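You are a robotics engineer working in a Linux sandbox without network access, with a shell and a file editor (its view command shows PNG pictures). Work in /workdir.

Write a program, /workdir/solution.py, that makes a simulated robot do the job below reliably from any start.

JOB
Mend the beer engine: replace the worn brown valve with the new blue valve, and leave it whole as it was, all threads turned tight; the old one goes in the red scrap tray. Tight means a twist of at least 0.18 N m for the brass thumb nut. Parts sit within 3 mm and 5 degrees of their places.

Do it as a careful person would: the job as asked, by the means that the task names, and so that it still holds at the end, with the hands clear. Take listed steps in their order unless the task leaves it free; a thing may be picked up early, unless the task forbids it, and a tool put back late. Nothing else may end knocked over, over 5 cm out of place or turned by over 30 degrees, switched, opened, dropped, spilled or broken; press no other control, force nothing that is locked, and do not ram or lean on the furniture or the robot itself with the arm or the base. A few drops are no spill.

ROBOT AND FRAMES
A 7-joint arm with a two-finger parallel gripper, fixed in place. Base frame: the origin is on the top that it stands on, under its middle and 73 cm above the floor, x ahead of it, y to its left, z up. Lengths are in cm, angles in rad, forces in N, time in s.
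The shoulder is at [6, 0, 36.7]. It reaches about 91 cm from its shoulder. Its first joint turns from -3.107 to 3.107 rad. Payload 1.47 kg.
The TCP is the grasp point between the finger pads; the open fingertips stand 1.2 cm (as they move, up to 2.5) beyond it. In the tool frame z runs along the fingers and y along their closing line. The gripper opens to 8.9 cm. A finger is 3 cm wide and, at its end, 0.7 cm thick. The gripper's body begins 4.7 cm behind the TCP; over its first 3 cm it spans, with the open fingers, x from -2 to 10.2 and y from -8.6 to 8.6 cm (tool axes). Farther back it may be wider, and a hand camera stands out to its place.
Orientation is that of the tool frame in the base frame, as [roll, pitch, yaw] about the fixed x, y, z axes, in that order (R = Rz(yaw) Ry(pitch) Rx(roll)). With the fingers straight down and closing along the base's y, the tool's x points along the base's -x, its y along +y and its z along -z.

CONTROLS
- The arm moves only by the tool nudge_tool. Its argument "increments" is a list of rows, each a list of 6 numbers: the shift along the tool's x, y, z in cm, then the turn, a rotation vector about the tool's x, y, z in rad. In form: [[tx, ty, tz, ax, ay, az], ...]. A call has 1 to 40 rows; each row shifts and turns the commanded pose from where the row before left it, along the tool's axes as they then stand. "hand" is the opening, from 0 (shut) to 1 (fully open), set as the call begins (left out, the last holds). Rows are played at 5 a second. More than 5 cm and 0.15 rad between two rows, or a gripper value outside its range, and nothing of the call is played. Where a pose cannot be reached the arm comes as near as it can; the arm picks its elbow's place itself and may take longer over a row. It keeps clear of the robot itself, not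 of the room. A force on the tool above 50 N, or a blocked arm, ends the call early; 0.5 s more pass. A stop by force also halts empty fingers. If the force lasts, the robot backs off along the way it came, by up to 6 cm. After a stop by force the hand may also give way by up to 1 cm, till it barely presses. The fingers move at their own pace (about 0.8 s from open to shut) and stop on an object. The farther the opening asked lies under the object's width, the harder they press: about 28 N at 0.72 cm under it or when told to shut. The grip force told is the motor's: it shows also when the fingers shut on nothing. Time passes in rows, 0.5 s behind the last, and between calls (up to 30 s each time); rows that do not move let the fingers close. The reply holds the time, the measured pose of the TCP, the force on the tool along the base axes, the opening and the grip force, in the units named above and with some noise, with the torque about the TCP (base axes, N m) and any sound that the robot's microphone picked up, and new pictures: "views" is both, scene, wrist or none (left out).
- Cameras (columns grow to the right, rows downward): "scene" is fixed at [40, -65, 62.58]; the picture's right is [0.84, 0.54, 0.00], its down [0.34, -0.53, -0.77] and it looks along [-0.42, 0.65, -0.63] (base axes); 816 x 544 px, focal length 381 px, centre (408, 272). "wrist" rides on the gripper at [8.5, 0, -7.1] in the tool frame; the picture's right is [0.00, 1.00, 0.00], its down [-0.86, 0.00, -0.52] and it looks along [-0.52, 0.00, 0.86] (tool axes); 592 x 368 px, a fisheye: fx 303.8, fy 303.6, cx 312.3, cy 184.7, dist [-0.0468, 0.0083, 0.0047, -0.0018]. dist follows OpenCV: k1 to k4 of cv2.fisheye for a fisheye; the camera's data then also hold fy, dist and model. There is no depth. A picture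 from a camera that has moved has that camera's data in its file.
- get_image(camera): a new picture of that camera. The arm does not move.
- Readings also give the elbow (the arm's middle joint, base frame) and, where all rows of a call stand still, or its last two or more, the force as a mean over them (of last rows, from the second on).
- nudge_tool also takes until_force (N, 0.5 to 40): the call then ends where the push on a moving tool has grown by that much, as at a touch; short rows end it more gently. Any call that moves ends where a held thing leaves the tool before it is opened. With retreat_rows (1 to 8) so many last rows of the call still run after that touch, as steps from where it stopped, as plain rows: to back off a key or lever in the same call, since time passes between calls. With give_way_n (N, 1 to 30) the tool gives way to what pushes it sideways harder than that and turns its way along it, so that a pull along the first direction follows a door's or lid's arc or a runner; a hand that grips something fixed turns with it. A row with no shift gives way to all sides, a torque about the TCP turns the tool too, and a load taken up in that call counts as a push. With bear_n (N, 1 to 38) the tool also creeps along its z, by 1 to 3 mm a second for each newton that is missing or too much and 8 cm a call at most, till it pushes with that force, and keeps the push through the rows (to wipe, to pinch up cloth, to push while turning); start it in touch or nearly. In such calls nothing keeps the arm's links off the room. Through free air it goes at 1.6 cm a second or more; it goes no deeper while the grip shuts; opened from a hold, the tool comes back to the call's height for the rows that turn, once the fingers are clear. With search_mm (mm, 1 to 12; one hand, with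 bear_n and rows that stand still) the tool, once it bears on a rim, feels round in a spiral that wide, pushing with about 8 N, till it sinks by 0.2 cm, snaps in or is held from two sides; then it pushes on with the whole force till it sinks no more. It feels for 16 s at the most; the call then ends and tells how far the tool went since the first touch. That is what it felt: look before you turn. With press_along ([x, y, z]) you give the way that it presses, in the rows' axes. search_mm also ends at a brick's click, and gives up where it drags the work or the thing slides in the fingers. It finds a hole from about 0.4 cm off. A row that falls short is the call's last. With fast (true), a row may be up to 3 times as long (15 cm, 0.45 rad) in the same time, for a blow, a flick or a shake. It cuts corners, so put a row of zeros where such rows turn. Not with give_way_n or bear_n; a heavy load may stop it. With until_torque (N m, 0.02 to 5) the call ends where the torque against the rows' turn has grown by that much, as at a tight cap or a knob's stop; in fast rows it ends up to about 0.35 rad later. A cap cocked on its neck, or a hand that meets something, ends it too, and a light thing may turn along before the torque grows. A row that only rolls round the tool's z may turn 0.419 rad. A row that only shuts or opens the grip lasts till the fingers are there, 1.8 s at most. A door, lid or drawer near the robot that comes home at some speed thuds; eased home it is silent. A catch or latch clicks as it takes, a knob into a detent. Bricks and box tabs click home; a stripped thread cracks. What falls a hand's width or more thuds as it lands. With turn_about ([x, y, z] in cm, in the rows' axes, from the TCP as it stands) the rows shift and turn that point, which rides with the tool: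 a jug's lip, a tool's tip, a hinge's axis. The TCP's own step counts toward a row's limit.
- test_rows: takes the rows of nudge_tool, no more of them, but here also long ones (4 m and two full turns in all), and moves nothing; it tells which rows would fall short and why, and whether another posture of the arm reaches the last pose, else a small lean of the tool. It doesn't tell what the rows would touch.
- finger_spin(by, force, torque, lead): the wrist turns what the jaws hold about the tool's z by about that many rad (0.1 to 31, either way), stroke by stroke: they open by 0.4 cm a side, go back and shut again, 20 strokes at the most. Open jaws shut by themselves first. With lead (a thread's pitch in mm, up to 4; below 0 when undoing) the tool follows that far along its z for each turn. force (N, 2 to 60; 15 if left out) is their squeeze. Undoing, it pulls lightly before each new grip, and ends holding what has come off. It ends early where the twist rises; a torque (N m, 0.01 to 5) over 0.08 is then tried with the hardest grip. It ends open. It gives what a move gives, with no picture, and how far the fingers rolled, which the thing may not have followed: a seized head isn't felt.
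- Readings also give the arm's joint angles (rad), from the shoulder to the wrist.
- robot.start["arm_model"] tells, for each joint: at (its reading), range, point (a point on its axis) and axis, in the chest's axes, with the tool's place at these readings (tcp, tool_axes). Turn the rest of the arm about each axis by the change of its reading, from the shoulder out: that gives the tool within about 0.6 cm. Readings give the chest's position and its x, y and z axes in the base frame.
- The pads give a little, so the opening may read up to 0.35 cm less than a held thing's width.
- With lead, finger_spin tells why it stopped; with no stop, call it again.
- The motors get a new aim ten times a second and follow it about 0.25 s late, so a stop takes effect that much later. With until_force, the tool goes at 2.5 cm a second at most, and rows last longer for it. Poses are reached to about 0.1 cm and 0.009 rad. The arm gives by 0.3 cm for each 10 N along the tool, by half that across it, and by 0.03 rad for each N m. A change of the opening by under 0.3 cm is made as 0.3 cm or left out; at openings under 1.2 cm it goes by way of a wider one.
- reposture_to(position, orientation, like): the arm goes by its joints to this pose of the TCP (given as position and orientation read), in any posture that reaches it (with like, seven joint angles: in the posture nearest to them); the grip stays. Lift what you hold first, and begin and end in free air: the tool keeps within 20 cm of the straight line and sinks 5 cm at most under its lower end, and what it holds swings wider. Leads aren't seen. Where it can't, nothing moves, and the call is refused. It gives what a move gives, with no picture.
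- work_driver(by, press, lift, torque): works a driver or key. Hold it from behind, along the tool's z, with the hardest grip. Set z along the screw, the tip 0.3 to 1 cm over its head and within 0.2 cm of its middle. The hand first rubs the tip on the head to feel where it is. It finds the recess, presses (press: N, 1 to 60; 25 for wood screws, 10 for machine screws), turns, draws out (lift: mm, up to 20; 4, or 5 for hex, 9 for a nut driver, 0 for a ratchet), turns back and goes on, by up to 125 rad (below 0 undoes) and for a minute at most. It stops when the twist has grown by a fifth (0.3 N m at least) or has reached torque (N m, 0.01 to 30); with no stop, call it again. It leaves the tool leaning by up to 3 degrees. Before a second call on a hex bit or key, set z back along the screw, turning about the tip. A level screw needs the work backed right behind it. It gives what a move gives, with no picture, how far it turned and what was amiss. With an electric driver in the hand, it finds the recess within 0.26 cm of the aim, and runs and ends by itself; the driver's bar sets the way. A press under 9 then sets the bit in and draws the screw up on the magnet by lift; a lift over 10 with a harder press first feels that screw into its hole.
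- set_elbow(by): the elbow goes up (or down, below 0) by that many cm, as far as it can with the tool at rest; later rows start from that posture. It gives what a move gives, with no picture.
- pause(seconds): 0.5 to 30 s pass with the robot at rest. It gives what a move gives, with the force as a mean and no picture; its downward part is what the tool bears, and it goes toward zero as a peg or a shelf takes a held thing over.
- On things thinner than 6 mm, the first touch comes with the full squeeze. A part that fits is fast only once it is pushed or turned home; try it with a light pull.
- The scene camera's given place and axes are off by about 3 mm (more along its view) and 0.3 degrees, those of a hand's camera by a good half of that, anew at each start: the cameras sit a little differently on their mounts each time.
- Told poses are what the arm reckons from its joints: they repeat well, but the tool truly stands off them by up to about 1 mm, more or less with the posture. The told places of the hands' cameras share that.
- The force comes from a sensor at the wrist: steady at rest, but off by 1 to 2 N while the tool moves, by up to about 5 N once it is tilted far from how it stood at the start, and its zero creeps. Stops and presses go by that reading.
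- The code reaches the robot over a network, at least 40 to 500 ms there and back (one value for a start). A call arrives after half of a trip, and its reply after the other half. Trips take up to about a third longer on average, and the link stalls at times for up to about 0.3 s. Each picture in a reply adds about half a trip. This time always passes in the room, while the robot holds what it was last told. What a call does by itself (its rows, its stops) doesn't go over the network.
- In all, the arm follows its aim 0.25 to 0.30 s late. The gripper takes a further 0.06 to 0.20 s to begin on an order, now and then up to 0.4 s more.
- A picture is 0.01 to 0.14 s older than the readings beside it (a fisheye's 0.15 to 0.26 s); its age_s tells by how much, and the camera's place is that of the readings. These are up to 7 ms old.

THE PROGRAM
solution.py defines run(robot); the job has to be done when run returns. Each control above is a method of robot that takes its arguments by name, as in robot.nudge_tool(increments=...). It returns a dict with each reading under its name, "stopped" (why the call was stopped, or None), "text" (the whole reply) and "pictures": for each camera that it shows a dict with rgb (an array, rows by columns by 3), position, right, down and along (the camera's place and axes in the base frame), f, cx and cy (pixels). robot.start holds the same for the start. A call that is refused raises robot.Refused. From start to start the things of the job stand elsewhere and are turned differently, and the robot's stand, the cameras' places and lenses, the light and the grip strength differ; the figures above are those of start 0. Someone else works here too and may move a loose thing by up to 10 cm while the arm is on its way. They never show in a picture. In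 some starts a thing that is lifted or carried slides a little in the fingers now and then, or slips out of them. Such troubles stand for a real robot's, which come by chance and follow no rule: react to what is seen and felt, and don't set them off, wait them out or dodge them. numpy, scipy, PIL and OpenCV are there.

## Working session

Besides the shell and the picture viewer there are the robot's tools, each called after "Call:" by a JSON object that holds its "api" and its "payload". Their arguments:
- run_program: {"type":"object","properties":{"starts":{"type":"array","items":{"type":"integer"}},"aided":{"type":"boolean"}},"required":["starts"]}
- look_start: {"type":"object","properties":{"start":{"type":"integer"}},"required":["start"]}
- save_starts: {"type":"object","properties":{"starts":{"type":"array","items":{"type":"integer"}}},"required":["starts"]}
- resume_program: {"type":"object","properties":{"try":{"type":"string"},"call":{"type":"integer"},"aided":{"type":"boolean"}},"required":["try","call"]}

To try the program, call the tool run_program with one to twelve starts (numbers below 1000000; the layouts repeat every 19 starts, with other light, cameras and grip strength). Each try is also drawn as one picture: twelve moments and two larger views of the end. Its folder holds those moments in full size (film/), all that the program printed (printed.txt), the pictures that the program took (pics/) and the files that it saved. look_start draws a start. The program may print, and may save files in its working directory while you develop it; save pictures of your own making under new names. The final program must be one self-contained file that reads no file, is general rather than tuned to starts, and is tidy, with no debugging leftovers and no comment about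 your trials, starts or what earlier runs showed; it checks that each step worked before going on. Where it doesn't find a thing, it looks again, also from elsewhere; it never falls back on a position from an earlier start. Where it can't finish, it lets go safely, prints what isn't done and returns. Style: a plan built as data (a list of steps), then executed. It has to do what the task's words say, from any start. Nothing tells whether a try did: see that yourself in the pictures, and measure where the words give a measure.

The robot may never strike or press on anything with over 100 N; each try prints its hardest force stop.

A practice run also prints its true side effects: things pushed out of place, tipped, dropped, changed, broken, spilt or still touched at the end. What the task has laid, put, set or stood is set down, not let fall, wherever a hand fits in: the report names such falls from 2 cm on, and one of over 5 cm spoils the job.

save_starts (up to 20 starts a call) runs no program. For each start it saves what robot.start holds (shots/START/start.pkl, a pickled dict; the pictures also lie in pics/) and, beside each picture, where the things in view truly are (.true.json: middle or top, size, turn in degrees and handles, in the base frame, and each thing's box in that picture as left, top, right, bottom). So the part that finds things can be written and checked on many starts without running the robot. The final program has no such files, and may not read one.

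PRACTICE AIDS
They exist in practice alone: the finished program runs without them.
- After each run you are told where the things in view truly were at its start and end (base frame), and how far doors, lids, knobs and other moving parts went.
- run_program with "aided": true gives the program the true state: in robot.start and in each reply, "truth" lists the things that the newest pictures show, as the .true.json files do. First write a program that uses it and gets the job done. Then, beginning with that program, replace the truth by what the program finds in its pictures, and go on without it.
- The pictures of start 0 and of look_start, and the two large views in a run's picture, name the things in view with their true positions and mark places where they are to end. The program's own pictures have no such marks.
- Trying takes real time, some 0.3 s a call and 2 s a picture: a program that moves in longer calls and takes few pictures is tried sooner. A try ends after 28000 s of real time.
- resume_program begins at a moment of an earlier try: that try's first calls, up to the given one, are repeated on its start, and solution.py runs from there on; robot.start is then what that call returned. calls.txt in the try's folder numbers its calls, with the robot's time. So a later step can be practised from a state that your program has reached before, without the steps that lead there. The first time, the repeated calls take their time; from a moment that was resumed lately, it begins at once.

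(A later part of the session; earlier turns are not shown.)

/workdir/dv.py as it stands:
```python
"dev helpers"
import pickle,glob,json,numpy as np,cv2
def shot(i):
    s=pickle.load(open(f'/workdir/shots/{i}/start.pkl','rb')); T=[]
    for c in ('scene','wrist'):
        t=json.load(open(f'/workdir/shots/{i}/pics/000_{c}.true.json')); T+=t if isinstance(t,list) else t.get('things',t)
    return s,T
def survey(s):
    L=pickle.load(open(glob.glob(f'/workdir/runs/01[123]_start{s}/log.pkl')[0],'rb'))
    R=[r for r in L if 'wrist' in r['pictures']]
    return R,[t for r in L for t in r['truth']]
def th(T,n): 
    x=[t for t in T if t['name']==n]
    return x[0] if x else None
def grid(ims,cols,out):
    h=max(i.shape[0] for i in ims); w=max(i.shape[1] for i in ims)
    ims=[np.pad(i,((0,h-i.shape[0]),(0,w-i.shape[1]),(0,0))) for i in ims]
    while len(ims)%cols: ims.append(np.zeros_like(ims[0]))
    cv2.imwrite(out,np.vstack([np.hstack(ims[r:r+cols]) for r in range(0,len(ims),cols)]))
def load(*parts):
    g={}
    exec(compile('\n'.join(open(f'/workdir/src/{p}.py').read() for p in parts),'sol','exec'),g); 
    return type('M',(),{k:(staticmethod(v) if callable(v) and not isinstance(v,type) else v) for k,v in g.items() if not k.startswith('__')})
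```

```bash
cd /workdir && sed -n 520,960p src/job.py
```

```text
                self.search(thing)
        raise Trouble(f"the {thing.name} cannot be gripped")

    def draw_out(self):
        """Lifts a held part that is in its seat straight out of it, stopping if it catches."""
        thing = self.hold.thing
        pose, kind = self.held_pose(), thing.kind
        if self.at_home(thing, pose) and pose[2] < kind.free:
            drawn = self.arm.to_height(kind.free + self.hold.foot[2], 0.5, until_force=40 if kind in VALVES else 10)
            self.expect(drawn, f"the {thing.name} is caught")

    def held_pose(self):
        arm, hold = self.arm, self.hold
        return pose_of(arm.place + arm.axes @ hold.foot, arm.axes @ hold.axes)

    def foot_seen(self, play):
        """Where the picture shows the held thing's foot, in the tool's axes, and its likeness."""
        arm, kind = self.arm, self.hold.thing.kind
        view, pose = arm.look(), self.held_pose()
        shifts = np.arange(-play, 0.3, 0.04)[:, None] * axes_of(pose)[:, 2]
        pose[:3] += shifts[likeness(view, kind, pose, shifts).argmax()]
        pose = refine([view], kind, pose, [0.1, 0.1, 0.2, 0, 0, 0])
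        return (pose[:3] - arm.place) @ arm.axes, float(likeness(view, kind, pose)[0])

    def check_hold(self):
        """A slide in the fingers eases the grip only for a moment; if it stays slack, the thing has gone."""
        if self.hold and not self.gripping(self.hold.thing.kind):
            self.arm.follow([], 3)
            thing = self.hold.thing
            if not self.gripping(thing.kind):
                thing.last, self.hold = self.held_pose(), None
                self.jolted |= apart(thing.last, self.frame) < 12
                raise Trouble(f"the {thing.name} slipped out of the fingers")

    def track_hold(self):
        """Looks whether the held thing has slid in the fingers, and allows for it."""
        self.check_hold()
        hold = self.hold
        if hold.seen is None:
            return
        seen, score = self.foot_seen(3.0)
        slid = seen - hold.seen
        note('track', hold.thing.name, 'slid', slid, score, truth_in_hand(hold.thing.name))  #D
        if score > 0.25 and np.linalg.norm(slid) > 0.1:
            hold.foot, hold.seen = hold.foot + slid * [abs(slid[0]) > 0.08, 0, 1], seen

    def tool_for(self, place, z, axes):
        """Where the TCP is when the held thing's foot is at a place and height."""
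        return at_height(place, z) - axes @ self.hold.foot

    def let_go(self, pose):
        thing = self.hold.thing
        self.arm.jaws(thing.kind.opening)
        self.hold, thing.pose = None, pose
        self.rise(max(placed(shape(thing.kind), pose)[:, 2].max() + 4.0, self.arm.aim[2] + 1.0))

    def set_down(self, pose, lean):
        """Puts the held thing on the level surface at a pose."""
        arm, thing, axes = self.arm, self.hold.thing, tool_axes(pose[3], lean)
        over = self.tool_for(pose, pose[2] + 2.0, axes)
        free = self.carry(over, pose[3], lean) and self.sink(over[2])
        arm.follow([], 1)
        self.track_hold()
        level = self.tool_for(pose, pose[2], axes)[2]
        free = free and self.sink(level + 0.5) and arm.to_height(level - 1.2, 0.12, until_force=2.5)
        self.check_hold()
        if self.held_pose()[2] > pose[2] + 0.7:
            self.track_hold()
        foot = self.held_pose()
        note('down', thing.name, foot, free, arm.force, truth(thing.name, middle(thing.kind, foot)))  #D
        if free or foot[2] > pose[2] + 0.7 or apart(foot, pose) > 2.0:
            self.bench.mark(pose)
            raise Trouble(f"the {thing.name} does not come to rest where it should")
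        self.let_go(np.r_[foot[:2], pose[2], foot[3], pose[4:]])

    def park(self):
        """Stands the held part on the bench; or lays it there, if the hand cannot turn it that far at one go."""
        hold, thing = self.hold, self.hold.thing
        lean, tip = way_down(thing.kind, hold.lean, hold.tip)
        self.set_down(self.choose_laying(lean, tip) if tip else self.choose_parking(thing, lean), lean)
        if abs(hold.tip) > 0.25 and not tip:
            self.search(thing)

    # ---- taking apart

    def unscrew(self, name):
        arm, nut = self.arm, self.things[name]
        if not self.at_home(nut):
            return
        self.reach_for(nut)
        if nut.pose[2] == NUT.home:
            self.homes[name] = nut.pose[:2].copy()
        for stroke in range(14):
            arm.roll(arm.swing_to(-STROKE), rest=2)
            if not self.grip(nut):
                raise Trouble(f"the {name} cannot be gripped")
            if stroke == 0:
                arm.roll(0.6, step=0.1)
            lift = PITCH * STROKE / np.pi
            arm.roll(arm.swing_to(STROKE), lift)
            nut.pose[2] += lift
            note('stroke', stroke, arm.twist, arm.place, arm.width, truth(name, nut.pose))  #D
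            if nut.pose[2] > NUT_RESTS - 0.05 and not self.thread_holds(nut):
                self.draw_out()
                return self.park()
            arm.jaws(NUT.opening)
        raise Trouble(f"the {name} does not come off")

    def thread_holds(self, nut):
        """Pulls lightly at the gripped nut. If it comes along, it is in the hand from then on."""
        arm, aim, z = self.arm, self.arm.aim[2], self.arm.place[2]
        holds = not arm.to_height(aim + 0.5, 0.06, rest=2, until_force=5)
        note('tug', holds, arm.place[2] - z, arm.force)  #D
        if holds:
            arm.to_height(aim)
        else:
            nut.pose[2] = min(nut.pose[2], NUT_RESTS + 0.06) + arm.place[2] - z
            self.register(nut)
        return holds

    def remove(self, name):
        if self.at_home(self.things[name]):
            self.pick_up(self.things[name])
            self.park()

    def scrap(self, name):
        valve, tray = self.things[name], self.things["tray"]
        self.seek(tray, tray.pose, 14)
        if self.scrapped(valve):
            return
        self.fetch(valve)
        self.set_down(*self.choose_tray_spot())
        self.seek(tray, tray.pose, 14)
        if not self.scrapped(valve):
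            valve.pose, valve.last = None, valve.pose
            raise Trouble(f"the {name} is not in the tray")

    # ---- putting together

    def fetch(self, thing):
        """Picks a part up with the tool upright, moving it to where that can be done first."""
        self.rebuilding = True
        for _ in range(3):
            self.pick_up(thing)
            if abs(self.hold.lean) < 0.05:
                return
            self.park()
        raise Trouble(f"the {thing.name} cannot be taken upright")

    def bring_over(self, place, z, yaw):
        axes = tool_axes(yaw)
        self.expect(self.carry(self.tool_for(place, z + 1.5, axes), yaw), "the arm cannot get over the engine")
        self.arm.settle(self.arm.aim, axes, 0.06)
        self.track_hold()

    def enter(self, place, rim, through, yaw, force):
        """Lowers the held part from over `rim` until its foot is under `through`, trying all round where it catches."""
        arm, axes = self.arm, tool_axes(yaw)
        for probe in PROBES:
            above = self.tool_for(at_height(place, 0) + probe, rim + 0.25, axes)
            if arm.aim[2] > above[2] + 0.5:
                arm.line(at_height(above, arm.aim[2]))
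                self.sink(above[2])
            arm.to_height(above[2])
            arm.settle(above, axes)
            miss = self.held_pose()[:2] - place[:2]  #D
            arm.to_height(self.tool_for(place, through - 0.25, axes)[2], 0.1, until_force=force)
            self.check_hold()
            note('enter', self.hold.thing.name, probe[:2], miss, self.held_pose(), arm.force, arm.reading['stopped'] is not None, truth(self.hold.thing.name, self.held_pose()))  #D
            if self.held_pose()[2] >= through:
                self.track_hold()
            foot = self.held_pose()[2]
            if foot < through:
                return
            if foot < rim - 0.7:
                rim = foot + 0.1
        raise Trouble(f"the {self.hold.thing.name} does not go in")

    def seat(self, force):
        """Lowers the entered part until it stands, and checks that it is home."""
        arm, kind = self.arm, self.hold.thing.kind
        for _ in range(3):
            home = arm.place[2] - self.held_pose()[2] + kind.home
            if arm.aim[2] < home + 0.5 or arm.to_height(home + 0.4, 0.5, until_force=force):
                arm.to_height(home - 0.1 - 0.04 * force, 0.1, until_force=force)
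            self.check_hold()
            note('seat', self.held_pose(), arm.force, truth(self.hold.thing.name, self.held_pose()))  #D
            if abs(self.held_pose()[2] - kind.home) > 0.15:
                self.track_hold()
            if self.held_pose()[2] < kind.home + 0.2:
                return
            force = min(2 * force, 35)
        raise Trouble(f"the {self.hold.thing.name} does not go home")

    def release_in_engine(self):
        self.arm.to_height(self.arm.place[2] + 0.02)
        self.let_go(pose_at(self.held_pose(), self.hold.thing.kind.home, self.frame[3]))

    def inspect(self, thing):
        """Looks whether a part that was let go sits in the middle of the engine."""
        self.arm.follow([], 2)
        pose, score = locate(self.arm.look(), thing.kind, thing.pose, 0.6)
        note('seated', thing.name, pose - self.frame, score, truth(thing.name, pose))  #D
        if score > SEEN and apart(pose, self.frame) > 0.3:
            raise Trouble(f"the {thing.name} does not sit right")
        if score > SEEN:
            thing.pose = pose

    def fit_valve(self, name):
        arm, valve, yaw = self.arm, self.things[name], self.engine_yaw(NEW_VALVE)
        if self.at_home(valve):
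            self.search(valve)
        if self.at_home(valve):
            self.travel(at_height(self.frame, 9.0), yaw)
            self.expect(self.sink(9.0), "the fingers cannot get to the valve")
            valve.pose = pose_at(self.frame, NEW_VALVE.home)
        else:
            self.fetch(valve)
            self.bring_over(self.frame, 2.9, yaw)
            self.enter(self.frame, 2.9, 2.7, yaw, 6)
            arm.to_height(arm.aim[2] - 2.2, 0.1, until_force=22)
            self.check_hold()
            note('pushed', self.held_pose(), arm.force, arm.reading['stopped'] is not None, truth(name, self.held_pose()))  #D
            self.release_in_engine()
        self.press_home(valve)
        self.inspect(valve)
        self.jolted = False

    def press_home(self, valve):
        """Presses on the valve with the shut fingers, then feels how high it stands."""
        arm, top = self.arm, NEW_VALVE.home + NEW_VALVE.height + fingertips(0.0)
        arm.jaws(0.0)
        for force in (34, 40, 40):
            arm.to_height(top - 2.0, 0.1, until_force=force)
            arm.to_height(arm.place[2] + 0.7, rest=1)
            arm.to_height(top - 0.6, 0.05, until_force=3)
            proud = arm.place[2] - top
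            note('pressed', force, proud, arm.force, truth(valve.name, valve.pose))  #D
            self.rise(top + 1.5)
            if abs(proud) < 0.2:
                return arm.jaws(NEW_VALVE.opening)
        raise Trouble(f"the {valve.name} does not go home")

    def fit_barrel(self, name):
        if self.jolted and not self.at_home(self.things[name]):
            self.fit_valve("new valve")
        self.fetch(self.things[name])
        self.bring_over(self.frame, 4.4, self.frame[3])
        self.enter(self.frame, 2.9, 2.42, self.frame[3], 6)
        self.seat(4)
        self.release_in_engine()
        self.inspect(self.things[name])

    def fit_piston(self, name):
        barrel = self.things["barrel"].pose
        self.fetch(self.things[name])
        self.bring_over(barrel, PLATE.home, self.frame[3])
        self.enter(barrel, PLATE.home, PLATE.home - 0.8, self.frame[3], 3)
        self.seat(5)
        self.release_in_engine()
        self.inspect(self.things[name])

    def fit_plate(self, name):
        piston, top = self.things["piston"].pose, PISTON.home + PISTON.height
        self.fetch(self.things[name])
        self.bring_over(piston, top, self.frame[3])
        self.enter(piston, top, top - 0.8, self.frame[3], 4)
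        self.enter(self.frame, ROD_TOP, PLATE.home + 0.6, self.frame[3], 4)
        self.seat(6)
        self.release_in_engine()
        self.inspect(self.things[name])

    def run_on(self, name):
        """Sets a nut on its rod and turns it down to just short of the plate, which it would tilt on its own."""
        arm, nut, rod = self.arm, self.things[name], self.homes[name]
        if self.at_home(nut) and nut.pose[2] <= NUT_RESTS:
            self.reach_for(nut)
            self.regrip(nut)
        else:
            yaw = outward(rod) + STROKE
            self.fetch(nut)
            self.bring_over(rod, ROD_TOP, yaw)
            self.enter(rod, ROD_TOP, NUT_RESTS + 0.4, yaw, 4)
            arm.to_height(self.tool_for(rod, NUT_RESTS - 0.4, arm.aim_axes)[2], 0.06, until_force=3)
            self.check_hold()
            note('rests', self.held_pose(), arm.force, truth(name, self.held_pose()))  #D
            nut.pose, self.hold = pose_at(rod, NUT_RESTS), None
        for stroke in range(8):
            if stroke:
                self.regrip(nut)
            angle = arm.swing_to(-STROKE)
            drop = -angle * PITCH / (2 * np.pi)
            nut.pose[2] -= drop
            turned = arm.roll(angle, -drop, 0.3, until_torque=0.12)
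            note('on', stroke, turned, arm.force, arm.twist, arm.place, truth(name, nut.pose))  #D
            if stroke == 2 and not self.thread_holds(nut):
                raise Trouble(f"the {name} does not take the thread")
            if not turned or nut.pose[2] < NUT.home + 0.05:
                break
        arm.jaws(NUT.opening)
        nut.pose[2] = NUT.home
        self.rise(NUT_TOP + 4.5)

    def wind_back(self, nut):
        """Opens the fingers round a nut and turns them to where a stroke begins."""
        arm = self.arm
        arm.jaws(NUT.opening)
        arm.roll(arm.swing_to(STROKE))
        arm.settle(grip_place(NUT, nut.pose, 0.0, 0.0), within=0.06)

    def regrip(self, nut):
        self.wind_back(nut)
        if not self.grip(nut):
            raise Trouble(f"the {nut.name} cannot be gripped")

    def twist_at_rest(self):
        readings = []
        for _ in range(5):
            self.arm.follow([], 1)
            readings.append(self.arm.twist)
        return float(np.mean(readings))

    def tighten(self, name):
        """Turns a nut on in small steps until it has withstood the wanted twist in five of them."""
        arm, nut, twists = self.arm, self.things[name], [0.0] * 5
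        self.reach_for(nut)
        for _ in range(3):
            self.wind_back(nut)
            slack = self.twist_at_rest()
            arm.jaws(0.0)
            arm.roll(-1.5 * STROKE, step=0.08, until_torque=0.12)
            while arm.swing_to(-STROKE) < 0 and twists[-5] < TIGHT:
                arm.roll(-0.04, rest=1)
                twists = sorted(twists + [arm.twist - slack])
                note('tight', arm.twist - slack, bearing(arm.axes[:, 0]), arm.width, truth(name, nut.pose))  #D
            if twists[-5] > TIGHT - 0.04:
                break
        arm.jaws(NUT.opening)
        self.rise(NUT_TOP + 4.5)
        note('firm', name, twists[-5], len(twists))  #D
        if twists[-5] < TIGHT - 0.07:
            raise Trouble(f"the {name} does not come tight")

    def withdraw(self):
        self.rise(28.0)

    # ---- mishaps

    def free_hand(self):
        """Puts down what is held, or lets go of what is gripped."""
        self.check_hold()
        if self.hold:
            self.draw_out()
            self.park()
        elif self.arm.reading["grasp_force"] > 5:
            self.arm.jaws(self.arm.width + 1.0)

    def put_in_order(self):
        """Frees the hand, finds what is lost, and stands on the bench whatever has fallen over or onto the engine."""
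        self.free_hand()
        for thing in sorted(self.things.values(), key=lambda each: each.kind is not TRAY):
            if thing.pose is None and thing.kind is TRAY:
                self.seek(thing, thing.last, 25)
            elif thing.pose is None:
                self.search(thing)
            for passes_left in range(5, -1, -1):
                if self.on_bench(thing) or self.at_home(thing) or self.scrapped(thing):
                    break
                if not passes_left:
                    raise Trouble(f"the {thing.name} cannot be stood up")
                self.pick_up(thing)
                self.park()

    def do(self, action, *names):
        """Carries out a step of the plan; after a mishap puts things in order and takes the step up again."""
        for tries_left in range(4, -1, -1):
            try:
                self.put_in_order()
                return getattr(self, action)(*names)
            except Trouble as trouble:
                note('TROUBLE', trouble); self.arm.look(); self.robot.get_image(camera='scene')  #D
                if not tries_left:
                    raise
                print(f"Trying again: {trouble}.")

    def lower_load(self):
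        """Lets go of what is still held, on whatever lies under it."""
        if self.hold and not self.sink(-1.0) and self.arm.reading["stopped"]:
            self.let_go(self.held_pose())

    def give_up(self):
        for action in (self.free_hand, self.lower_load, self.withdraw):
            with suppress(Trouble, self.robot.Refused):
                action()


PLAN = [
    ("find_engine",),
    ("measure_engine",),
    ("survey_bench",),
    ("unscrew", "near nut"),
    ("unscrew", "far nut"),
    ("remove", "top plate"),
    ("remove", "piston"),
    ("remove", "barrel"),
    ("scrap", "old valve"),
    ("fit_valve", "new valve"),
    ("fit_barrel", "barrel"),
    ("fit_piston", "piston"),
    ("fit_plate", "top plate"),
    ("run_on", "far nut"),
    ("run_on", "near nut"),
    ("tighten", "near nut"),
    ("tighten", "far nut"),
    ("tighten", "near nut"),
    ("withdraw",),
]


def run(robot):
    robot = Logged(robot)  #D
    job = Job(robot)
    first = load_state(job)  #D
    for index, step in enumerate(PLAN):
        if index < first: continue  #D
        save_state(job, index)  #D
        note('==', index, *step)  #D
        try:
            job.do(*step)
        except (Trouble, robot.Refused) as trouble:
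            note('GIVE UP', trouble)  #D
            job.give_up()
            print(f"Stopped: {trouble}. Not done:", "; ".join(" ".join(step) for step in PLAN[index:]))
            return
    print("The beer engine is mended.")
```

```bash
cd /workdir && cat src/arm.py src/bench.py src/dev.py
```

```text
# ---------------------------------------------------------------- the arm

FULL_OPENING = 8.89
PAD_MIDDLE = 1.5                # the pads bear this far beyond the TCP
WRIST = 24.7                    # the wrist's middle lies this far behind the TCP
WRIST_SWING = 2.6               # the camera's side may point this far off straight outward


def tool_axes(yaw, lean=0.0):
    """Fingers down with the camera's side toward `yaw`; a lean tips the wrist toward that side."""
    x, z = np.cos(lean) * heading(yaw) - np.sin(lean) * UP, -np.sin(lean) * heading(yaw) - np.cos(lean) * UP
    return np.column_stack([x, np.cross(z, x), z])


def outward(place):
    return bearing(place[:2] - SHOULDER[:2])


def wrist_at(place, axes):
    return place - WRIST * axes[:, 2]


def within_reach(place, yaw, lean):
    """Whether the wrist stays clear of the arm's own shoulder and of the end of its roll."""
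    wrist = wrist_at(place, tool_axes(yaw, lean))
    return 23.0 < apart(wrist, SHOULDER) < 66.0 and abs(wrap(yaw - outward(wrist))) < WRIST_SWING


def fingertips(opening):
    """How far beyond the TCP the fingers end."""
    return np.interp(opening, [2.8, 5.6, 8.9], [2.53, 2.2, 1.2])


def hand_blocks(opening):
    """The hand as blocks that reach back along the tool: (least x, greatest x, half width, foremost z)."""
    tip, jaw = fingertips(opening), opening / 2
    return [(-1.5, 1.5, jaw + 1.2, tip), (-1.7, 1.7, jaw + 2.9, tip - 2.6), (-2.0, 2.0, 6.0 + 0.3 * opening, -2.3),
            (-2.0, 3.8, 5.3, -4.3), (-5.6, 0.0, 1.9, -8.0), (3.7, 8.5, 1.5, -8.8), (7.0, 10.9, 1.5, -6.4),
            (-5.0, 5.0, 5.0, -12.0)]


def nearby(points, place, axes):
    return points[np.abs(points[:, :2] - place[:2]).max(1) < 15 + 18 * abs(axes[2, 0])]


def clearance(points, place, axes, blocks):
    """The least gap between the points of things and blocks that ride with the tool, coming straight down."""
    points = nearby(points, place, axes)
    if abs(axes[2, 0]) > 0.05:
        points = np.concatenate([points[points[:, 2] > drop] - drop * UP for drop in range(0, 14, 2)])
    x, y, z = ((points - place) @ axes).T[..., None]
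    x0, x1, width, front = np.array(blocks).T
    return float(np.maximum(np.maximum(x0 - x, x - x1), np.maximum(np.abs(y) - width, z - front)).min(initial=5.0))


def headroom(points, place, axes, blocks, gap):
    """The least height of the TCP over a place that leaves a gap between the blocks and the points or the bench."""
    x, y, z = ((nearby(points, place, axes) - at_height(place, 0)) @ axes).T[..., None]
    x0, x1, width, front = np.array(blocks).T
    sin, cos = -axes[2, 0] or 1e-9, -axes[2, 2]
    enters, leaves = np.sort([(x0 - gap - x) / sin, (x1 + gap - x) / sin], axis=0)
    leaves = np.minimum(leaves, (front + gap - z) / cos)
    over_bench = (front * cos + np.maximum(x0 * sin, x1 * sin)).max() + gap
    return float(leaves[(np.abs(y) < width + gap) & (enters < leaves)].max(initial=over_bench))


def path_through(stations, step):
    """Poses along a way through stations, each [reach, azimuth, height, the tool's swing off outward, lean]."""
    path = []
    for start, end in zip(stations, stations[1:]):
        change = end - start
        length = np.linalg.norm([change[0], change[1] * max(start[0], end[0]), change[2]])
        count = int(max(length / step, np.hypot(change[1] + change[3], change[4]) / 0.13)) + 1
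        path += [(SHOULDER + reach * heading(azimuth) + z * UP, tool_axes(azimuth + swing, lean))
                 for reach, azimuth, z, swing, lean in np.linspace(start, end, count + 1)[1:]]
    return path


class Arm:
    """Moves the tool between poses. Rows carry on from the commanded pose, so that is kept as the aim."""

    def __init__(self, robot):
        self.robot, self.reading = robot, robot.start
        self.opening = self.width
        self.mount = np.zeros(6)
        self.aim, self.aim_axes = self.place, self.axes

    place = property(lambda self: np.array(self.reading["position"], float))
    axes = property(lambda self: Rotation.from_euler("xyz", self.reading["orientation"]).as_matrix())
    yaw = property(lambda self: bearing(self.aim_axes[:, 0]))
    lean = property(lambda self: float(np.arcsin(-self.aim_axes[2, 0])))
    width = property(lambda self: self.reading["width"])
    force = property(lambda self: np.array(self.reading.get("mean force", self.reading["wrist_force"]), float))
    twist = property(lambda self: self.reading["ft_torque"][2])

    def rows_for(self, path):
        """The rows that lead along a path of (place, axes), and the pose that they end at once they are rounded."""
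        rows, place, axes = [], self.aim, self.aim_axes
        for next_place, next_axes in path:
            shift = np.round(axes.T @ (next_place - place), 2)
            spin = np.round(Rotation.from_matrix(axes.T @ next_axes).as_rotvec(), 3)
            rows.append([*shift.tolist(), *spin.tolist()])
            place, axes = place + axes @ shift, axes @ turn(spin)
        return rows, place, axes

    def can_reach(self, place, yaw, lean):
        """Asks the robot whether the tool can go across and down to a pose."""
        over = self.station(at_height(place, place[2] + 8), yaw, lean)
        path = path_through([self.station(), over], 5.0)[::-3][::-1] + [(place, tool_axes(yaw, lean))]
        return "every row is in reach" in self.robot.test_rows(increments=self.rows_for(path)[0])["text"]

    def follow(self, path, rest=0, **options):
        """Plays a path of (place, axes). False if a force, a twist or the arm's reach cut it short."""
        path = path + [path[-1] if path else (self.aim, self.aim_axes)] * rest
        while path:
            rows, place, axes = self.rows_for(path[:40])
            self.reading = self.robot.nudge_tool(increments=rows, **options)
            if self.reading["stopped"] or "out of reach" in self.reading["text"]:
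                self.aim, self.aim_axes = self.place, self.axes
                return False
            self.aim, self.aim_axes, path = place, axes, path[40:]
        return True

    def line(self, place, axes=None, step=3.0, rest=0, **options):
        spin = Rotation.from_matrix(self.aim_axes.T @ (self.aim_axes if axes is None else axes)).as_rotvec()
        count = int(max(np.linalg.norm(place - self.aim) / step, np.linalg.norm(spin) / 0.14)) + 1
        return self.follow([(self.aim + (place - self.aim) * s, self.aim_axes @ turn(spin * s))
                            for s in np.arange(1, count + 1) / count], rest, **options)

    def to_height(self, z, step=3.0, **options):
        """Straight up or down. False if it was stopped on the way."""
        aim, axes = self.aim, self.aim_axes
        arrived = self.line(at_height(aim, z), step=step, **options)
        if not arrived and self.reading["stopped"]:
            self.aim, self.aim_axes = at_height(aim, self.place[2]), axes
        return arrived

    def station(self, place=None, yaw=0.0, lean=0.0):
        """The aim as a station; or a pose as one that is reached without passing the end of the wrist's roll."""
        azimuth = outward(self.aim)
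        if place is None:
            roll = self.reading["joint angles"][6]
            return np.array([apart(self.aim, SHOULDER), azimuth, self.aim[2],
                             wrap(self.yaw - azimuth + roll) - roll, self.lean])
        return np.array([apart(place, SHOULDER), azimuth + wrap(outward(place) - azimuth), place[2],
                         wrap(yaw - outward(place)), lean])

    def swing_to(self, swing):
        """How far the tool has to roll to point this far off outward."""
        return swing - self.station()[3]

    def go_round(self, place, yaw, lean=0.0, **options):
        """Moves round the arm's base to a pose."""
        return self.follow(path_through([self.station(), self.station(place, yaw, lean)], 3.0), **options)

    def roll(self, angle, rise=0.0, step=0.41, **options):
        """Turns the upright tool about its own axis, anticlockwise from above."""
        aim, yaw, count = self.aim, self.yaw, int(abs(angle) / step) + 1
        arrived = self.follow([(aim + rise * s * UP, tool_axes(yaw + angle * s))
                               for s in np.arange(1, count + 1) / count], **options)
        if not arrived:
            self.aim, self.aim_axes = at_height(aim, self.place[2]), tool_axes(self.yaw)
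        return arrived

    def settle(self, place, axes=None, within=0.025):
        """Goes to a pose and works off what the joints' friction leaves over."""
        axes = self.aim_axes if axes is None else axes
        if not self.line(place, axes, rest=1):
            return False
        for _ in range(4):
            miss, tilt = place - self.place, Rotation.from_matrix(axes @ self.axes.T)
            if np.linalg.norm(miss) < within and tilt.magnitude() < within / 8:
                break
            if not self.line(self.aim + miss, tilt.as_matrix() @ self.aim_axes, rest=1):
                return False
        self.aim, self.aim_axes = place, axes
        return True

    def jaws(self, opening):
        """Opens or shuts the fingers and waits until they stand."""
        self.opening = opening
        self.follow([], 1, hand=min(opening / FULL_OPENING, 1.0))
        for _ in range(4):
            before = self.width
            if abs(before - opening) < 0.2 or self.reading["grasp_force"] > 10:
                break
            self.follow([], 1)
            if abs(self.width - before) < 0.05:
                break

    def straighten_elbow(self):
        """Brings an elbow that has wandered sideways back over the line from shoulder to tool."""
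        joints = self.reading["joint angles"]
        if abs(joints[2]) > 0.25 and apart(self.aim, SHOULDER) > 24 and abs(self.lean) < 0.35:
            azimuth = outward(self.aim)
            like = [azimuth, joints[1], 0.0, joints[3], 0.0, joints[5], float(wrap(azimuth - self.yaw))]
            orientation = Rotation.from_matrix(self.aim_axes).as_euler("xyz").tolist()
            try:
                self.reading = self.robot.reposture_to(position=self.aim.tolist(), orientation=orientation, like=like)
            except self.robot.Refused:
                pass

    def look(self):
        return View(self.robot.get_image(camera="wrist")["pictures"]["wrist"], self.mount)


# ---------------------------------------------------------------- the bench

def box_points(x0, x1, y0, y1, z, step=0.8):
    """Points over a level rectangle."""
    x, y = np.meshgrid(*(np.linspace(a, b, int((b - a) / step) + 2) for a, b in ((x0, x1), (y0, y1))))
    return np.stack([x.ravel(), y.ravel(), np.full(x.size, z)], 1)


def disc_points(radius, z):
    rim = radius * heading(np.linspace(0, 2 * np.pi, int(radius * 8) + 4, endpoint=False))
    return np.concatenate([rim, rim / 2, [[0, 0, 0]]]) + z * UP


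@cache
def shape(kind):
    """Points all over a thing, in its own axes."""
    points = [disc_points(radius, z) for radius, low, high in kind.body
              for z in np.linspace(low, high, int((high - low) / 2) + 2)]
    if kind is TRAY:
        x, y, z = kind.slab
        top = box_points(-x, x, -y, y, z, 0.4)
        points.append(top[(np.abs(top[:, 0]) > x - 0.5) | (np.abs(top[:, 1]) > y - 0.5)])
    elif kind.slab:
        x, y, z = kind.slab
        points += [box_points(-x, x, -y, y, z), box_points(-x, x, -y, y, 0, 6.0)]
    return np.concatenate(points)


class Bench:
    """The engine's fixed frame, the leaflet and the bare bench round them, from a set of views."""
    CELL = 0.33
    HALF = 45.0

    def __init__(self, frame, views):
        self.frame = frame
        self.cells = lattice([0, 0], self.HALF, self.CELL)
        points = placed(self.cells, frame)
        logs = [np.log(blur(view.colours(points), 1.2) + 0.02) for view in views]
        open_views = [self._in_sight(view, points) for view in views]
        self.leaflet = self._find_leaflet(logs, open_views)
        bare = self._find_bare(logs, open_views, points)
        top = bare | self.behind_leaflet(self.cells) | (np.abs(self.cells[..., :2]) < [12.5, 8.5]).all(-1)
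        self.room, self.inland = (ndimage.distance_transform_edt(np.pad(area, 1))[1:-1, 1:-1] * self.CELL
                                  for area in (bare, ndimage.binary_fill_holes(ndimage.binary_closing(top, iterations=4))))
        self.fixtures = np.concatenate([placed(self._engine_points(), frame), placed(self._leaflet_points(), frame),
                                        box_points(*STAND, 1.2), disc_points(4.0, 30.0) + MAST])

    def _in_sight(self, view, points):
        """Which cells a view shows that neither the engine nor the fingers hide."""
        hidden = np.zeros(view.rgb.shape[:2], np.uint8)
        hidden[int(view.picture["cy"] + 0.12 * view.picture["f"]):] = 1
        for x, y, z in ((10.3, 6.3, 0.5), (6.5, 3.3, NUT_TOP), (1.0, 1.0, 14.7)):
            block = np.concatenate([box_points(-x, x, -y, y, level, 2.0) for level in (0, z)])
            hull = cv2.convexHull(view.project(placed(block, self.frame)).round().astype(np.int32))
            cv2.fillConvexPoly(hidden, hull, 1)
        pixels = view.project(points)
        return view.inside(pixels, 8) & (sample(hidden, pixels) == 0)

    def _find_leaflet(self, logs, open_views):
        """The leaflet's foot, where the bench gives way to something pale: (side, middle x, y at x = 0, slope)."""
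        steps, counts = 0, 0
        for log, seen in zip(logs, open_views):
            both = np.roll(seen, 3, 1) & np.roll(seen, -3, 1)
            steps = steps + both * np.clip(np.roll(log[..., 2], -3, 1) - np.roll(log[..., 2], 3, 1), -0.5, 0.5)
            counts = counts + both
        steps, x = steps / np.maximum(counts, 1), self.cells[:, 0, 0]
        best, leaflet = 0.08, None
        for side in (1, -1):
            for slope in np.arange(-0.3, 0.301, 0.02):
                for y in np.arange(7.0, 22.0, self.CELL):
                    columns = np.round((side * y + slope * x - x[0]) / self.CELL).astype(int)
                    along = ndimage.uniform_filter1d(side * steps[np.arange(len(x)), columns],
                                                     int(LEAFLET_WIDTH / self.CELL), mode="constant")
                    if along.max() > best:
                        best, leaflet = along.max(), (side, x[along.argmax()], side * y, slope)
        return leaflet

    def behind_leaflet(self, local):
        """Whether places in the engine's frame lie beyond the line of the leaflet's foot."""
        if self.leaflet is None:
            return np.zeros(local.shape[:-1], bool)
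        side, _, y, slope = self.leaflet
        return side * (local[..., 1] - y - slope * local[..., 0]) > -0.5

    def _find_bare(self, logs, open_views, points):
        """Cells that some view shows as plain and of the bench's own colour."""
        beyond = np.maximum(np.abs(self.cells[..., 0]) - 10, np.abs(self.cells[..., 1]) - 6)
        near, bare = (beyond > 0.7) & (beyond < 5) & ~self.behind_leaflet(self.cells), False
        hues = [log - log.mean(-1, keepdims=True) for log in logs]
        own = np.median(np.concatenate([hue[near & seen] for hue, seen in zip(hues, open_views)]), 0)
        for log, hue, seen in zip(logs, hues, open_views):
            rough = np.hypot(*np.gradient(log.mean(-1), self.CELL))
            bare = bare | (seen & (np.linalg.norm(hue - own, axis=-1) < 0.17) & (rough < 0.25))
        on_stand = (points[..., 0] < STAND[1] + 2) & (points[..., 1] > STAND[2] - 2) & (points[..., 1] < STAND[3] + 2)
        bare &= (beyond > 0.3) & ~self.behind_leaflet(self.cells) & ~on_stand
        patches, _ = ndimage.label(ndimage.binary_opening(bare, iterations=2))
        return np.isin(patches, np.unique(patches[near])) & (patches > 0)

    @staticmethod
    def _engine_points():
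        return np.concatenate([box_points(-10, 10, -6, 6, 0.6), box_points(-6, 6, -3.1, 3.1, 2.2),
                               box_points(-0.5, 0.5, -6.3, 6.3, 1.9), disc_points(2.3, 2.9),
                               *(disc_points(0.3, ROD_TOP) + [side * ROD_X, 0, 0] for side in (1, -1))])

    def _leaflet_points(self):
        if self.leaflet is None:
            return np.zeros((0, 3))
        side, middle, y, slope = self.leaflet
        x, back, _ = box_points(middle - LEAFLET_WIDTH / 2 - 4, middle + LEAFLET_WIDTH / 2 + 4, 0, 13, 0).T
        return np.stack([x, y + slope * x + side * back, back / np.tan(LEAFLET_LEAN) + 0.3], 1)

    def local(self, points):
        return (points - at_height(self.frame, 0)) @ axes_of(self.frame)

    def mark(self, place):
        """Notes that something stands at a place that was taken to be free."""
        self.fixtures = np.concatenate([self.fixtures, disc_points(1.0, 3.0) + at_height(place, 0)])

    def _read(self, chart, points):
        cells = (self.local(points)[..., :2] - self.cells[0, 0, :2]) / self.CELL
        return ndimage.map_coordinates(chart, np.moveaxis(cells, -1, 0), order=1)

    def room_at(self, points):
        """How far the bare bench goes on round these places."""
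        return self._read(self.room, points)

    def edge_from(self, points):
        """How far these places are from where a thing might fall off the bench."""
        return self._read(self.inland, points)


import pickle, time
STATE = {'n': 0, 'clock': 0, 'truth': [], 'last': None}
def fmt(a):
    if isinstance(a, (list, tuple)): return '(' + ' '.join(fmt(x) for x in a) + ')'
    if isinstance(a, np.ndarray): return '[' + ' '.join('%.2f' % x if abs(x) > 0.02 or x == 0 else '%.3f' % x for x in a.ravel()) + ']'
    if isinstance(a, float): return '%.2f' % a
    return str(a)
def note(*a):
    with open('log.txt', 'a') as f: f.write('%d %.0fs ' % (STATE['n'], STATE['clock']) + ' '.join(fmt(x) for x in a) + '\n')
NAMES = {'near nut': 'brass thumb nut', 'far nut': 'brass thumb nut', 'barrel': 'clear barrel', 'old valve': 'worn brown valve', 'new valve': 'blue valve', 'tray': 'red scrap tray'}
def true_thing(name, near):
    ts = [t for t in STATE['truth'] if t['name'] == NAMES.get(name, name)]
    return min(ts, key=lambda t: np.linalg.norm(np.array(t['centre']) - near[:3])) if ts else None
def truth(name, pose):
    t = true_thing(name, pose)
    return 'T(%.2f %.2f z%.1f t%s y%s)' % (t['centre'][0] - pose[0], t['centre'][1] - pose[1], t['foot_top_z'][0], t.get('tilt'), t['yaw']) if t else ''
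def truth_in_hand(name):
    r = STATE['last']; p = np.array(r['position']); t = true_thing(name, p)
    if not t: return ''
    R = Rotation.from_euler('xyz', r['orientation']).as_matrix()
    return 'H' + fmt((np.array([*t['centre'][:2], t['foot_top_z'][0]]) - p) @ R) + 't%s' % t.get('tilt')
class Logged:
    def __init__(s, robot):
        s.r = robot; s.start = robot.start; s.Refused = robot.Refused; STATE['truth'] = robot.start.get('truth', []); STATE['last'] = robot.start; s.prev = {}
    def __getattr__(s, name):
        def call(**k):
            r = getattr(s.r, name)(**k); STATE['n'] += 1
            if 'position' in r: STATE['last'] = r; STATE['clock'] = r['clock']
            if r.get('truth'):
                STATE['truth'] = r['truth']
            d = {x: y for x, y in r.items() if x != 'pictures'}; d['call'] = (name, k); d['n'] = STATE['n']
            with open('log.pkl', 'ab') as f: pickle.dump(d, f)
            for l in r['text'].split('\n'):
                if 'heard' in l or ('reach' in l and name != 'test_rows') or (r.get('stopped') and l.startswith('stopped') and not any(u in k for u in ('until_force', 'until_torque'))): note('!!', l[:150])
            return r
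        return call

RESUME = None
def save_state(job, index):
    import zlib
    b = job.bench and {k: v for k, v in vars(job.bench).items() if k not in ('cells',)}
    if b: b['room'], b['inland'] = (np.round(np.minimum(b[k], 12) * 8).astype(np.uint8) for k in ('room', 'inland')); b['fixtures'] = b['fixtures'].astype(np.float32)
    plain = {k: v for k, v in vars(job).items() if k not in ('robot', 'arm', 'bench', 'things', 'views', 'hold')}
    d = dict(n=STATE['n'], index=index, plain=plain, bench=b, mount=job.arm.mount, aim=(job.arm.aim, job.arm.aim_axes),
             things={n: ([k for k, v in globals().items() if v is t.kind][0], {a: b for a, b in vars(t).items() if a not in ('name', 'kind')}) for n, t in job.things.items()})
    open('state_%d.bin' % index, 'wb').write(zlib.compress(pickle.dumps(d)))
def load_state(job):
    import zlib, base64
    if RESUME is None: return 0
    d = pickle.loads(zlib.decompress(base64.b64decode(RESUME)))
    vars(job).update(d['plain']); job.arm.mount = d['mount']; job.arm.aim, job.arm.aim_axes = d['aim']; STATE['n'] = d['n']
    job.things = {n: Thing(n, globals()[k], **rest) for n, (k, rest) in d['things'].items()}
    b = job.bench = Bench.__new__(Bench); vars(b).update(d['bench']); b.cells = lattice([0, 0], b.HALF, b.CELL)
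    b.room, b.inland = b.room / 8, b.inland / 8
    return d['index']
```

```bash
cd /workdir && cat t8.py && cat exp/drop.py; nproc
```

```text
from dv import *
import time,os,sys
os.chdir('/workdir/tmp')
M=load('head','dev','parts','view','fit','bench','arm','job')
np.set_printoptions(precision=1,suppress=True,linewidth=200)
from scipy.spatial.transform import Rotation
class R0:
    start=shot(0)[0]
    test_rows=staticmethod(lambda **k:{'text':'every row is in reach'})
def make(s):
    R,T=survey(s); t=th(T,'top plate'); e=M.heading(np.radians(t['yaw']))*4.6; c=np.array(t['centre'])
    J=M.Job(R0); J.set_frame(c+e,c-e); fr=J.frame
    V=[M.View(r['pictures']['wrist']) for r in R[0:6]]
    J.bench=B=M.Bench(fr,V)
    J.things={name: M.Thing(name, kind, M.pose_at(J.homes.get(name, fr), kind.home, fr[3])) for name, kind in (("near nut", M.NUT), ("far nut", M.NUT), ("top plate", M.PLATE), ("piston", M.PISTON),("barrel", M.BARREL), ("old valve", M.OLD_VALVE))}
    for n,k,tn in (('new valve',M.NEW_VALVE,'blue valve'),('tray',M.TRAY,'red scrap tray')):
        x=th(T,tn); J.things[n]=M.Thing(n,k,M.pose_at(x['centre'],0,np.radians(x['yaw'])))
    return J,V
def put(J,place,yaw,lean,w):
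    a=J.arm; a.aim,a.aim_axes=place,M.tool_axes(yaw,lean)
    a.reading=dict(position=place,orientation=Rotation.from_matrix(a.aim_axes).as_euler('xyz'),width=w,grasp_force=20,**{'joint angles':[0]*6+[-M.wrap(yaw-M.outward(place))]})
if __name__=='__main__':
  ims=[]
  for s in map(int,sys.argv[1:]):
    J,V=make(s); B=J.bench; fr=J.frame; paths=[]
    def follow(path,rest=0,**k):
        paths[-1]+=path; J.arm.aim,J.arm.aim_axes=path[-1]; return True
    J.arm.follow=follow
    def go(x,frm,yaw0,to,z,yaw1,l0=0,l1=0):
        p=M.grip_place(x.kind,frm,yaw0,l0); put(J,p,yaw0,l0,x.kind.width)
        J.hold=M.Hold(x,(frm[:3]-p)@J.arm.aim_axes,l0,0.0); x.pose=None
        if to is None: to=J.choose_parking(x,l0); yaw1=to[3]
        paths.append([(p,0)]); t0=time.time()
        J.carry(J.tool_for(to,z,M.tool_axes(yaw1,l1)),yaw1,l1); x.pose=to
        print(s,x.name,'%.1fs'%(time.time()-t0),np.array([q[2] for q,_ in paths[-1][::2]])-J.hold.foot[2])
    for n in M.STACK:
        x=J.things[n]; go(x,M.pose_at(x.pose,x.kind.free),fr[3],None,2,0)
    x=J.things['old valve']; x.pose=None; to,l=J.choose_tray_spot(); go(x,M.pose_at(fr,3.6),fr[3]+.24,to,2.4,to[3],0,l)
    x=J.things['new valve']; y,l=J.choose_grip(x)
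    if l: go(x,x.pose,y,None,2,0,l,l); y,l=J.choose_grip(x)
    go(x,x.pose,y,M.pose_at(fr,2),4.4,fr[3]+.24)
    x=J.things['barrel']; go(x,x.pose,J.choose_grip(x)[0],M.pose_at(fr,2.2),5.9,fr[3])
    im=(V[0].colours(M.placed(B.cells,fr))[...,::-1]**0.8*255).astype(np.uint8)
    im=cv2.resize(np.ascontiguousarray(np.rot90(im)),None,fx=2.5,fy=2.5)
    def px(p): q=B.local(p); return (int((q[0]+45)/.33*2.5),int((45-q[1])/.33*2.5))
    for k,P in enumerate(paths):
        for p,_ in P: cv2.circle(im,px(p),1,[(0,255,255),(0,200,255),(0,0,0),(255,0,255),(255,255,255),(0,0,255),(255,0,0),(0,255,0),(0,255,0)][k],-1)
    im=im[200:480,150:650].copy(); cv2.putText(im,str(s),(2,12),0,0.45,(0,255,255)); ims.append(im)
  grid(ims,3,'/workdir/tmp/a.png')
def run(robot):
    try: run2(robot)
    except Exception:
        import traceback; note('CRASH', traceback.format_exc())
def run2(robot):
    raw = robot; robot = Logged(robot); job = Job(robot); arm = job.arm
    rng = np.random.default_rng(int(abs(raw.start['position'][0]) * 1000) + 1)
    data = []
    for step in PLAN[:3]: job.do(*step)
    save_state(job, 3)
    class Dropped(Exception): pass
    follow = arm.follow; armed = [False]
    carry = job.carry
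    def my_follow(path, rest=0, **k):
        if armed[0] and len(path) > 4 and not k:
            armed[0] = False
            n = int(rng.integers(2, len(path) - 1))
            follow(path[:n]); job.check_hold(); th = job.hold.thing
            th.last = job.held_pose(); job.hold = None
            follow(path[n:n + 3], hand=min((arm.width + 0.8) / FULL_OPENING, 1)); follow([], 5)
            note('DROP', th.name, n, len(path), th.last, job.bench.local(th.last[:3]))
            raise Dropped(th)
        return follow(path, rest, **k)
    def my_carry(*a, **k):
        armed[0] = True
        try: return carry(*a, **k)
        finally: armed[0] = False
    arm.follow = my_follow; job.carry = my_carry
    def record(th):
        views = [job.view_from(*v) for v in list(job.viewpoints(th.last))[:3]]
        ts = [t for t in STATE['truth'] if t['name'] == NAMES.get(th.name, th.name)]
        others = [o for o in job.things.values() if o is not th and o.kind is th.kind and o.pose is not None]
        if others and len(ts) > 1: ts = [max(ts, key=lambda t: apart(t['centre'], others[0].pose))]
        t = ts[0] if ts else None
        note('LANDED', th.name, t and (job.bench.local(np.array(t['centre'])), t.get('tilt'), 'from last %.1f' % apart(t['centre'], th.last)))
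        near = []
        if t and t['centre'][2] > 0:
            c = np.array(t['centre'])
            th.pose = pose_at(c, max(c[2] - th.kind.height / 2, 0))
            if 22 < apart(c, SHOULDER) < 66:
                for sw in (1.57, 0.0, -1.57):
                    yaw = outward(c) + sw
                    z = max(c[2] + 8, headroom(job.obstacles(), c, tool_axes(yaw), hand_blocks(arm.width), 2.0))
                    job.travel(at_height(c, z), yaw)
                    arm.to_height(z, rest=2); near.append(arm.look())
        else:
            th.pose = pose_at([-60, -60], 0)
        data.append(dict(name=th.name, last=th.last, truth=t, views=[v.picture for v in views], near=[v.picture for v in near],
                         things={n: x.pose for n, x in job.things.items()}, all=STATE['truth']))
        for d in data[-1]['views'] + data[-1]['near']:
            if not isinstance(d['rgb'], bytes): d['rgb'] = cv2.imencode('.png', d['rgb'])[1].tobytes()
        pickle.dump(dict(data=data, mount=arm.mount), open('drops.pkl', 'wb'))
    job.rebuilding = False
    def valve(name):
        job.pick_up(job.things[name]); job.carry(job.tool_for(job.things['tray'].pose if name == 'old valve' else job.frame, 4.4, tool_axes(job.frame[3])), job.frame[3])
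    for f, name in [(job.unscrew, 'near nut'), (job.unscrew, 'far nut'), (job.remove, 'top plate'), (job.remove, 'piston'), (job.remove, 'barrel'), (valve, 'old valve'), (valve, 'new valve')]:
        try:
            try: f(name)
            except Dropped as d: record(d.args[0])
            except Trouble as t:
                note('TROUBLE', name, t)
                if 'slipped' in str(t): note('REAL'); record(job.things[name])
                elif job.hold: job.lower_load()
                else: job.rise(20)
        except Exception as t:
            import traceback; note('TROUBLE2', traceback.format_exc())
    arm.follow = follow
    job.rise(25)
    az = outward(job.frame); k = 0
    job.travel(SHOULDER + 40 * heading(az) + 25 * UP, az)
    for reach in (28, 36, 44, 52, 60):
        for swing in (0, 0.8, 1.57, 2.3, -1.57):
            out = []
            for a, b in ((0.65, -1.1), (-1.1, 0.65)):
                rows, place, axes = [], arm.aim, arm.aim_axes
                for z, lean, sw in ((19, 0, swing / 2), (19, 0, swing), (19, a, swing), (2, a, swing), (10, a, swing), (10, b, swing), (3, b, swing)):
                    p, ax = SHOULDER + reach * heading(az) + z * UP, tool_axes(az + sw, lean)
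                    rows.append([*(axes.T @ (p - place)), *Rotation.from_matrix(axes.T @ ax).as_rotvec()]); place, axes = p, ax
                r = raw.test_rows(increments=np.round(rows, 3).tolist())
                out.append(r['text'].replace('\n', ' | ')[:260])
                if not k: note('KEYS', list(r)); k = 1
            note('TEST', reach, swing, *out)
2
```

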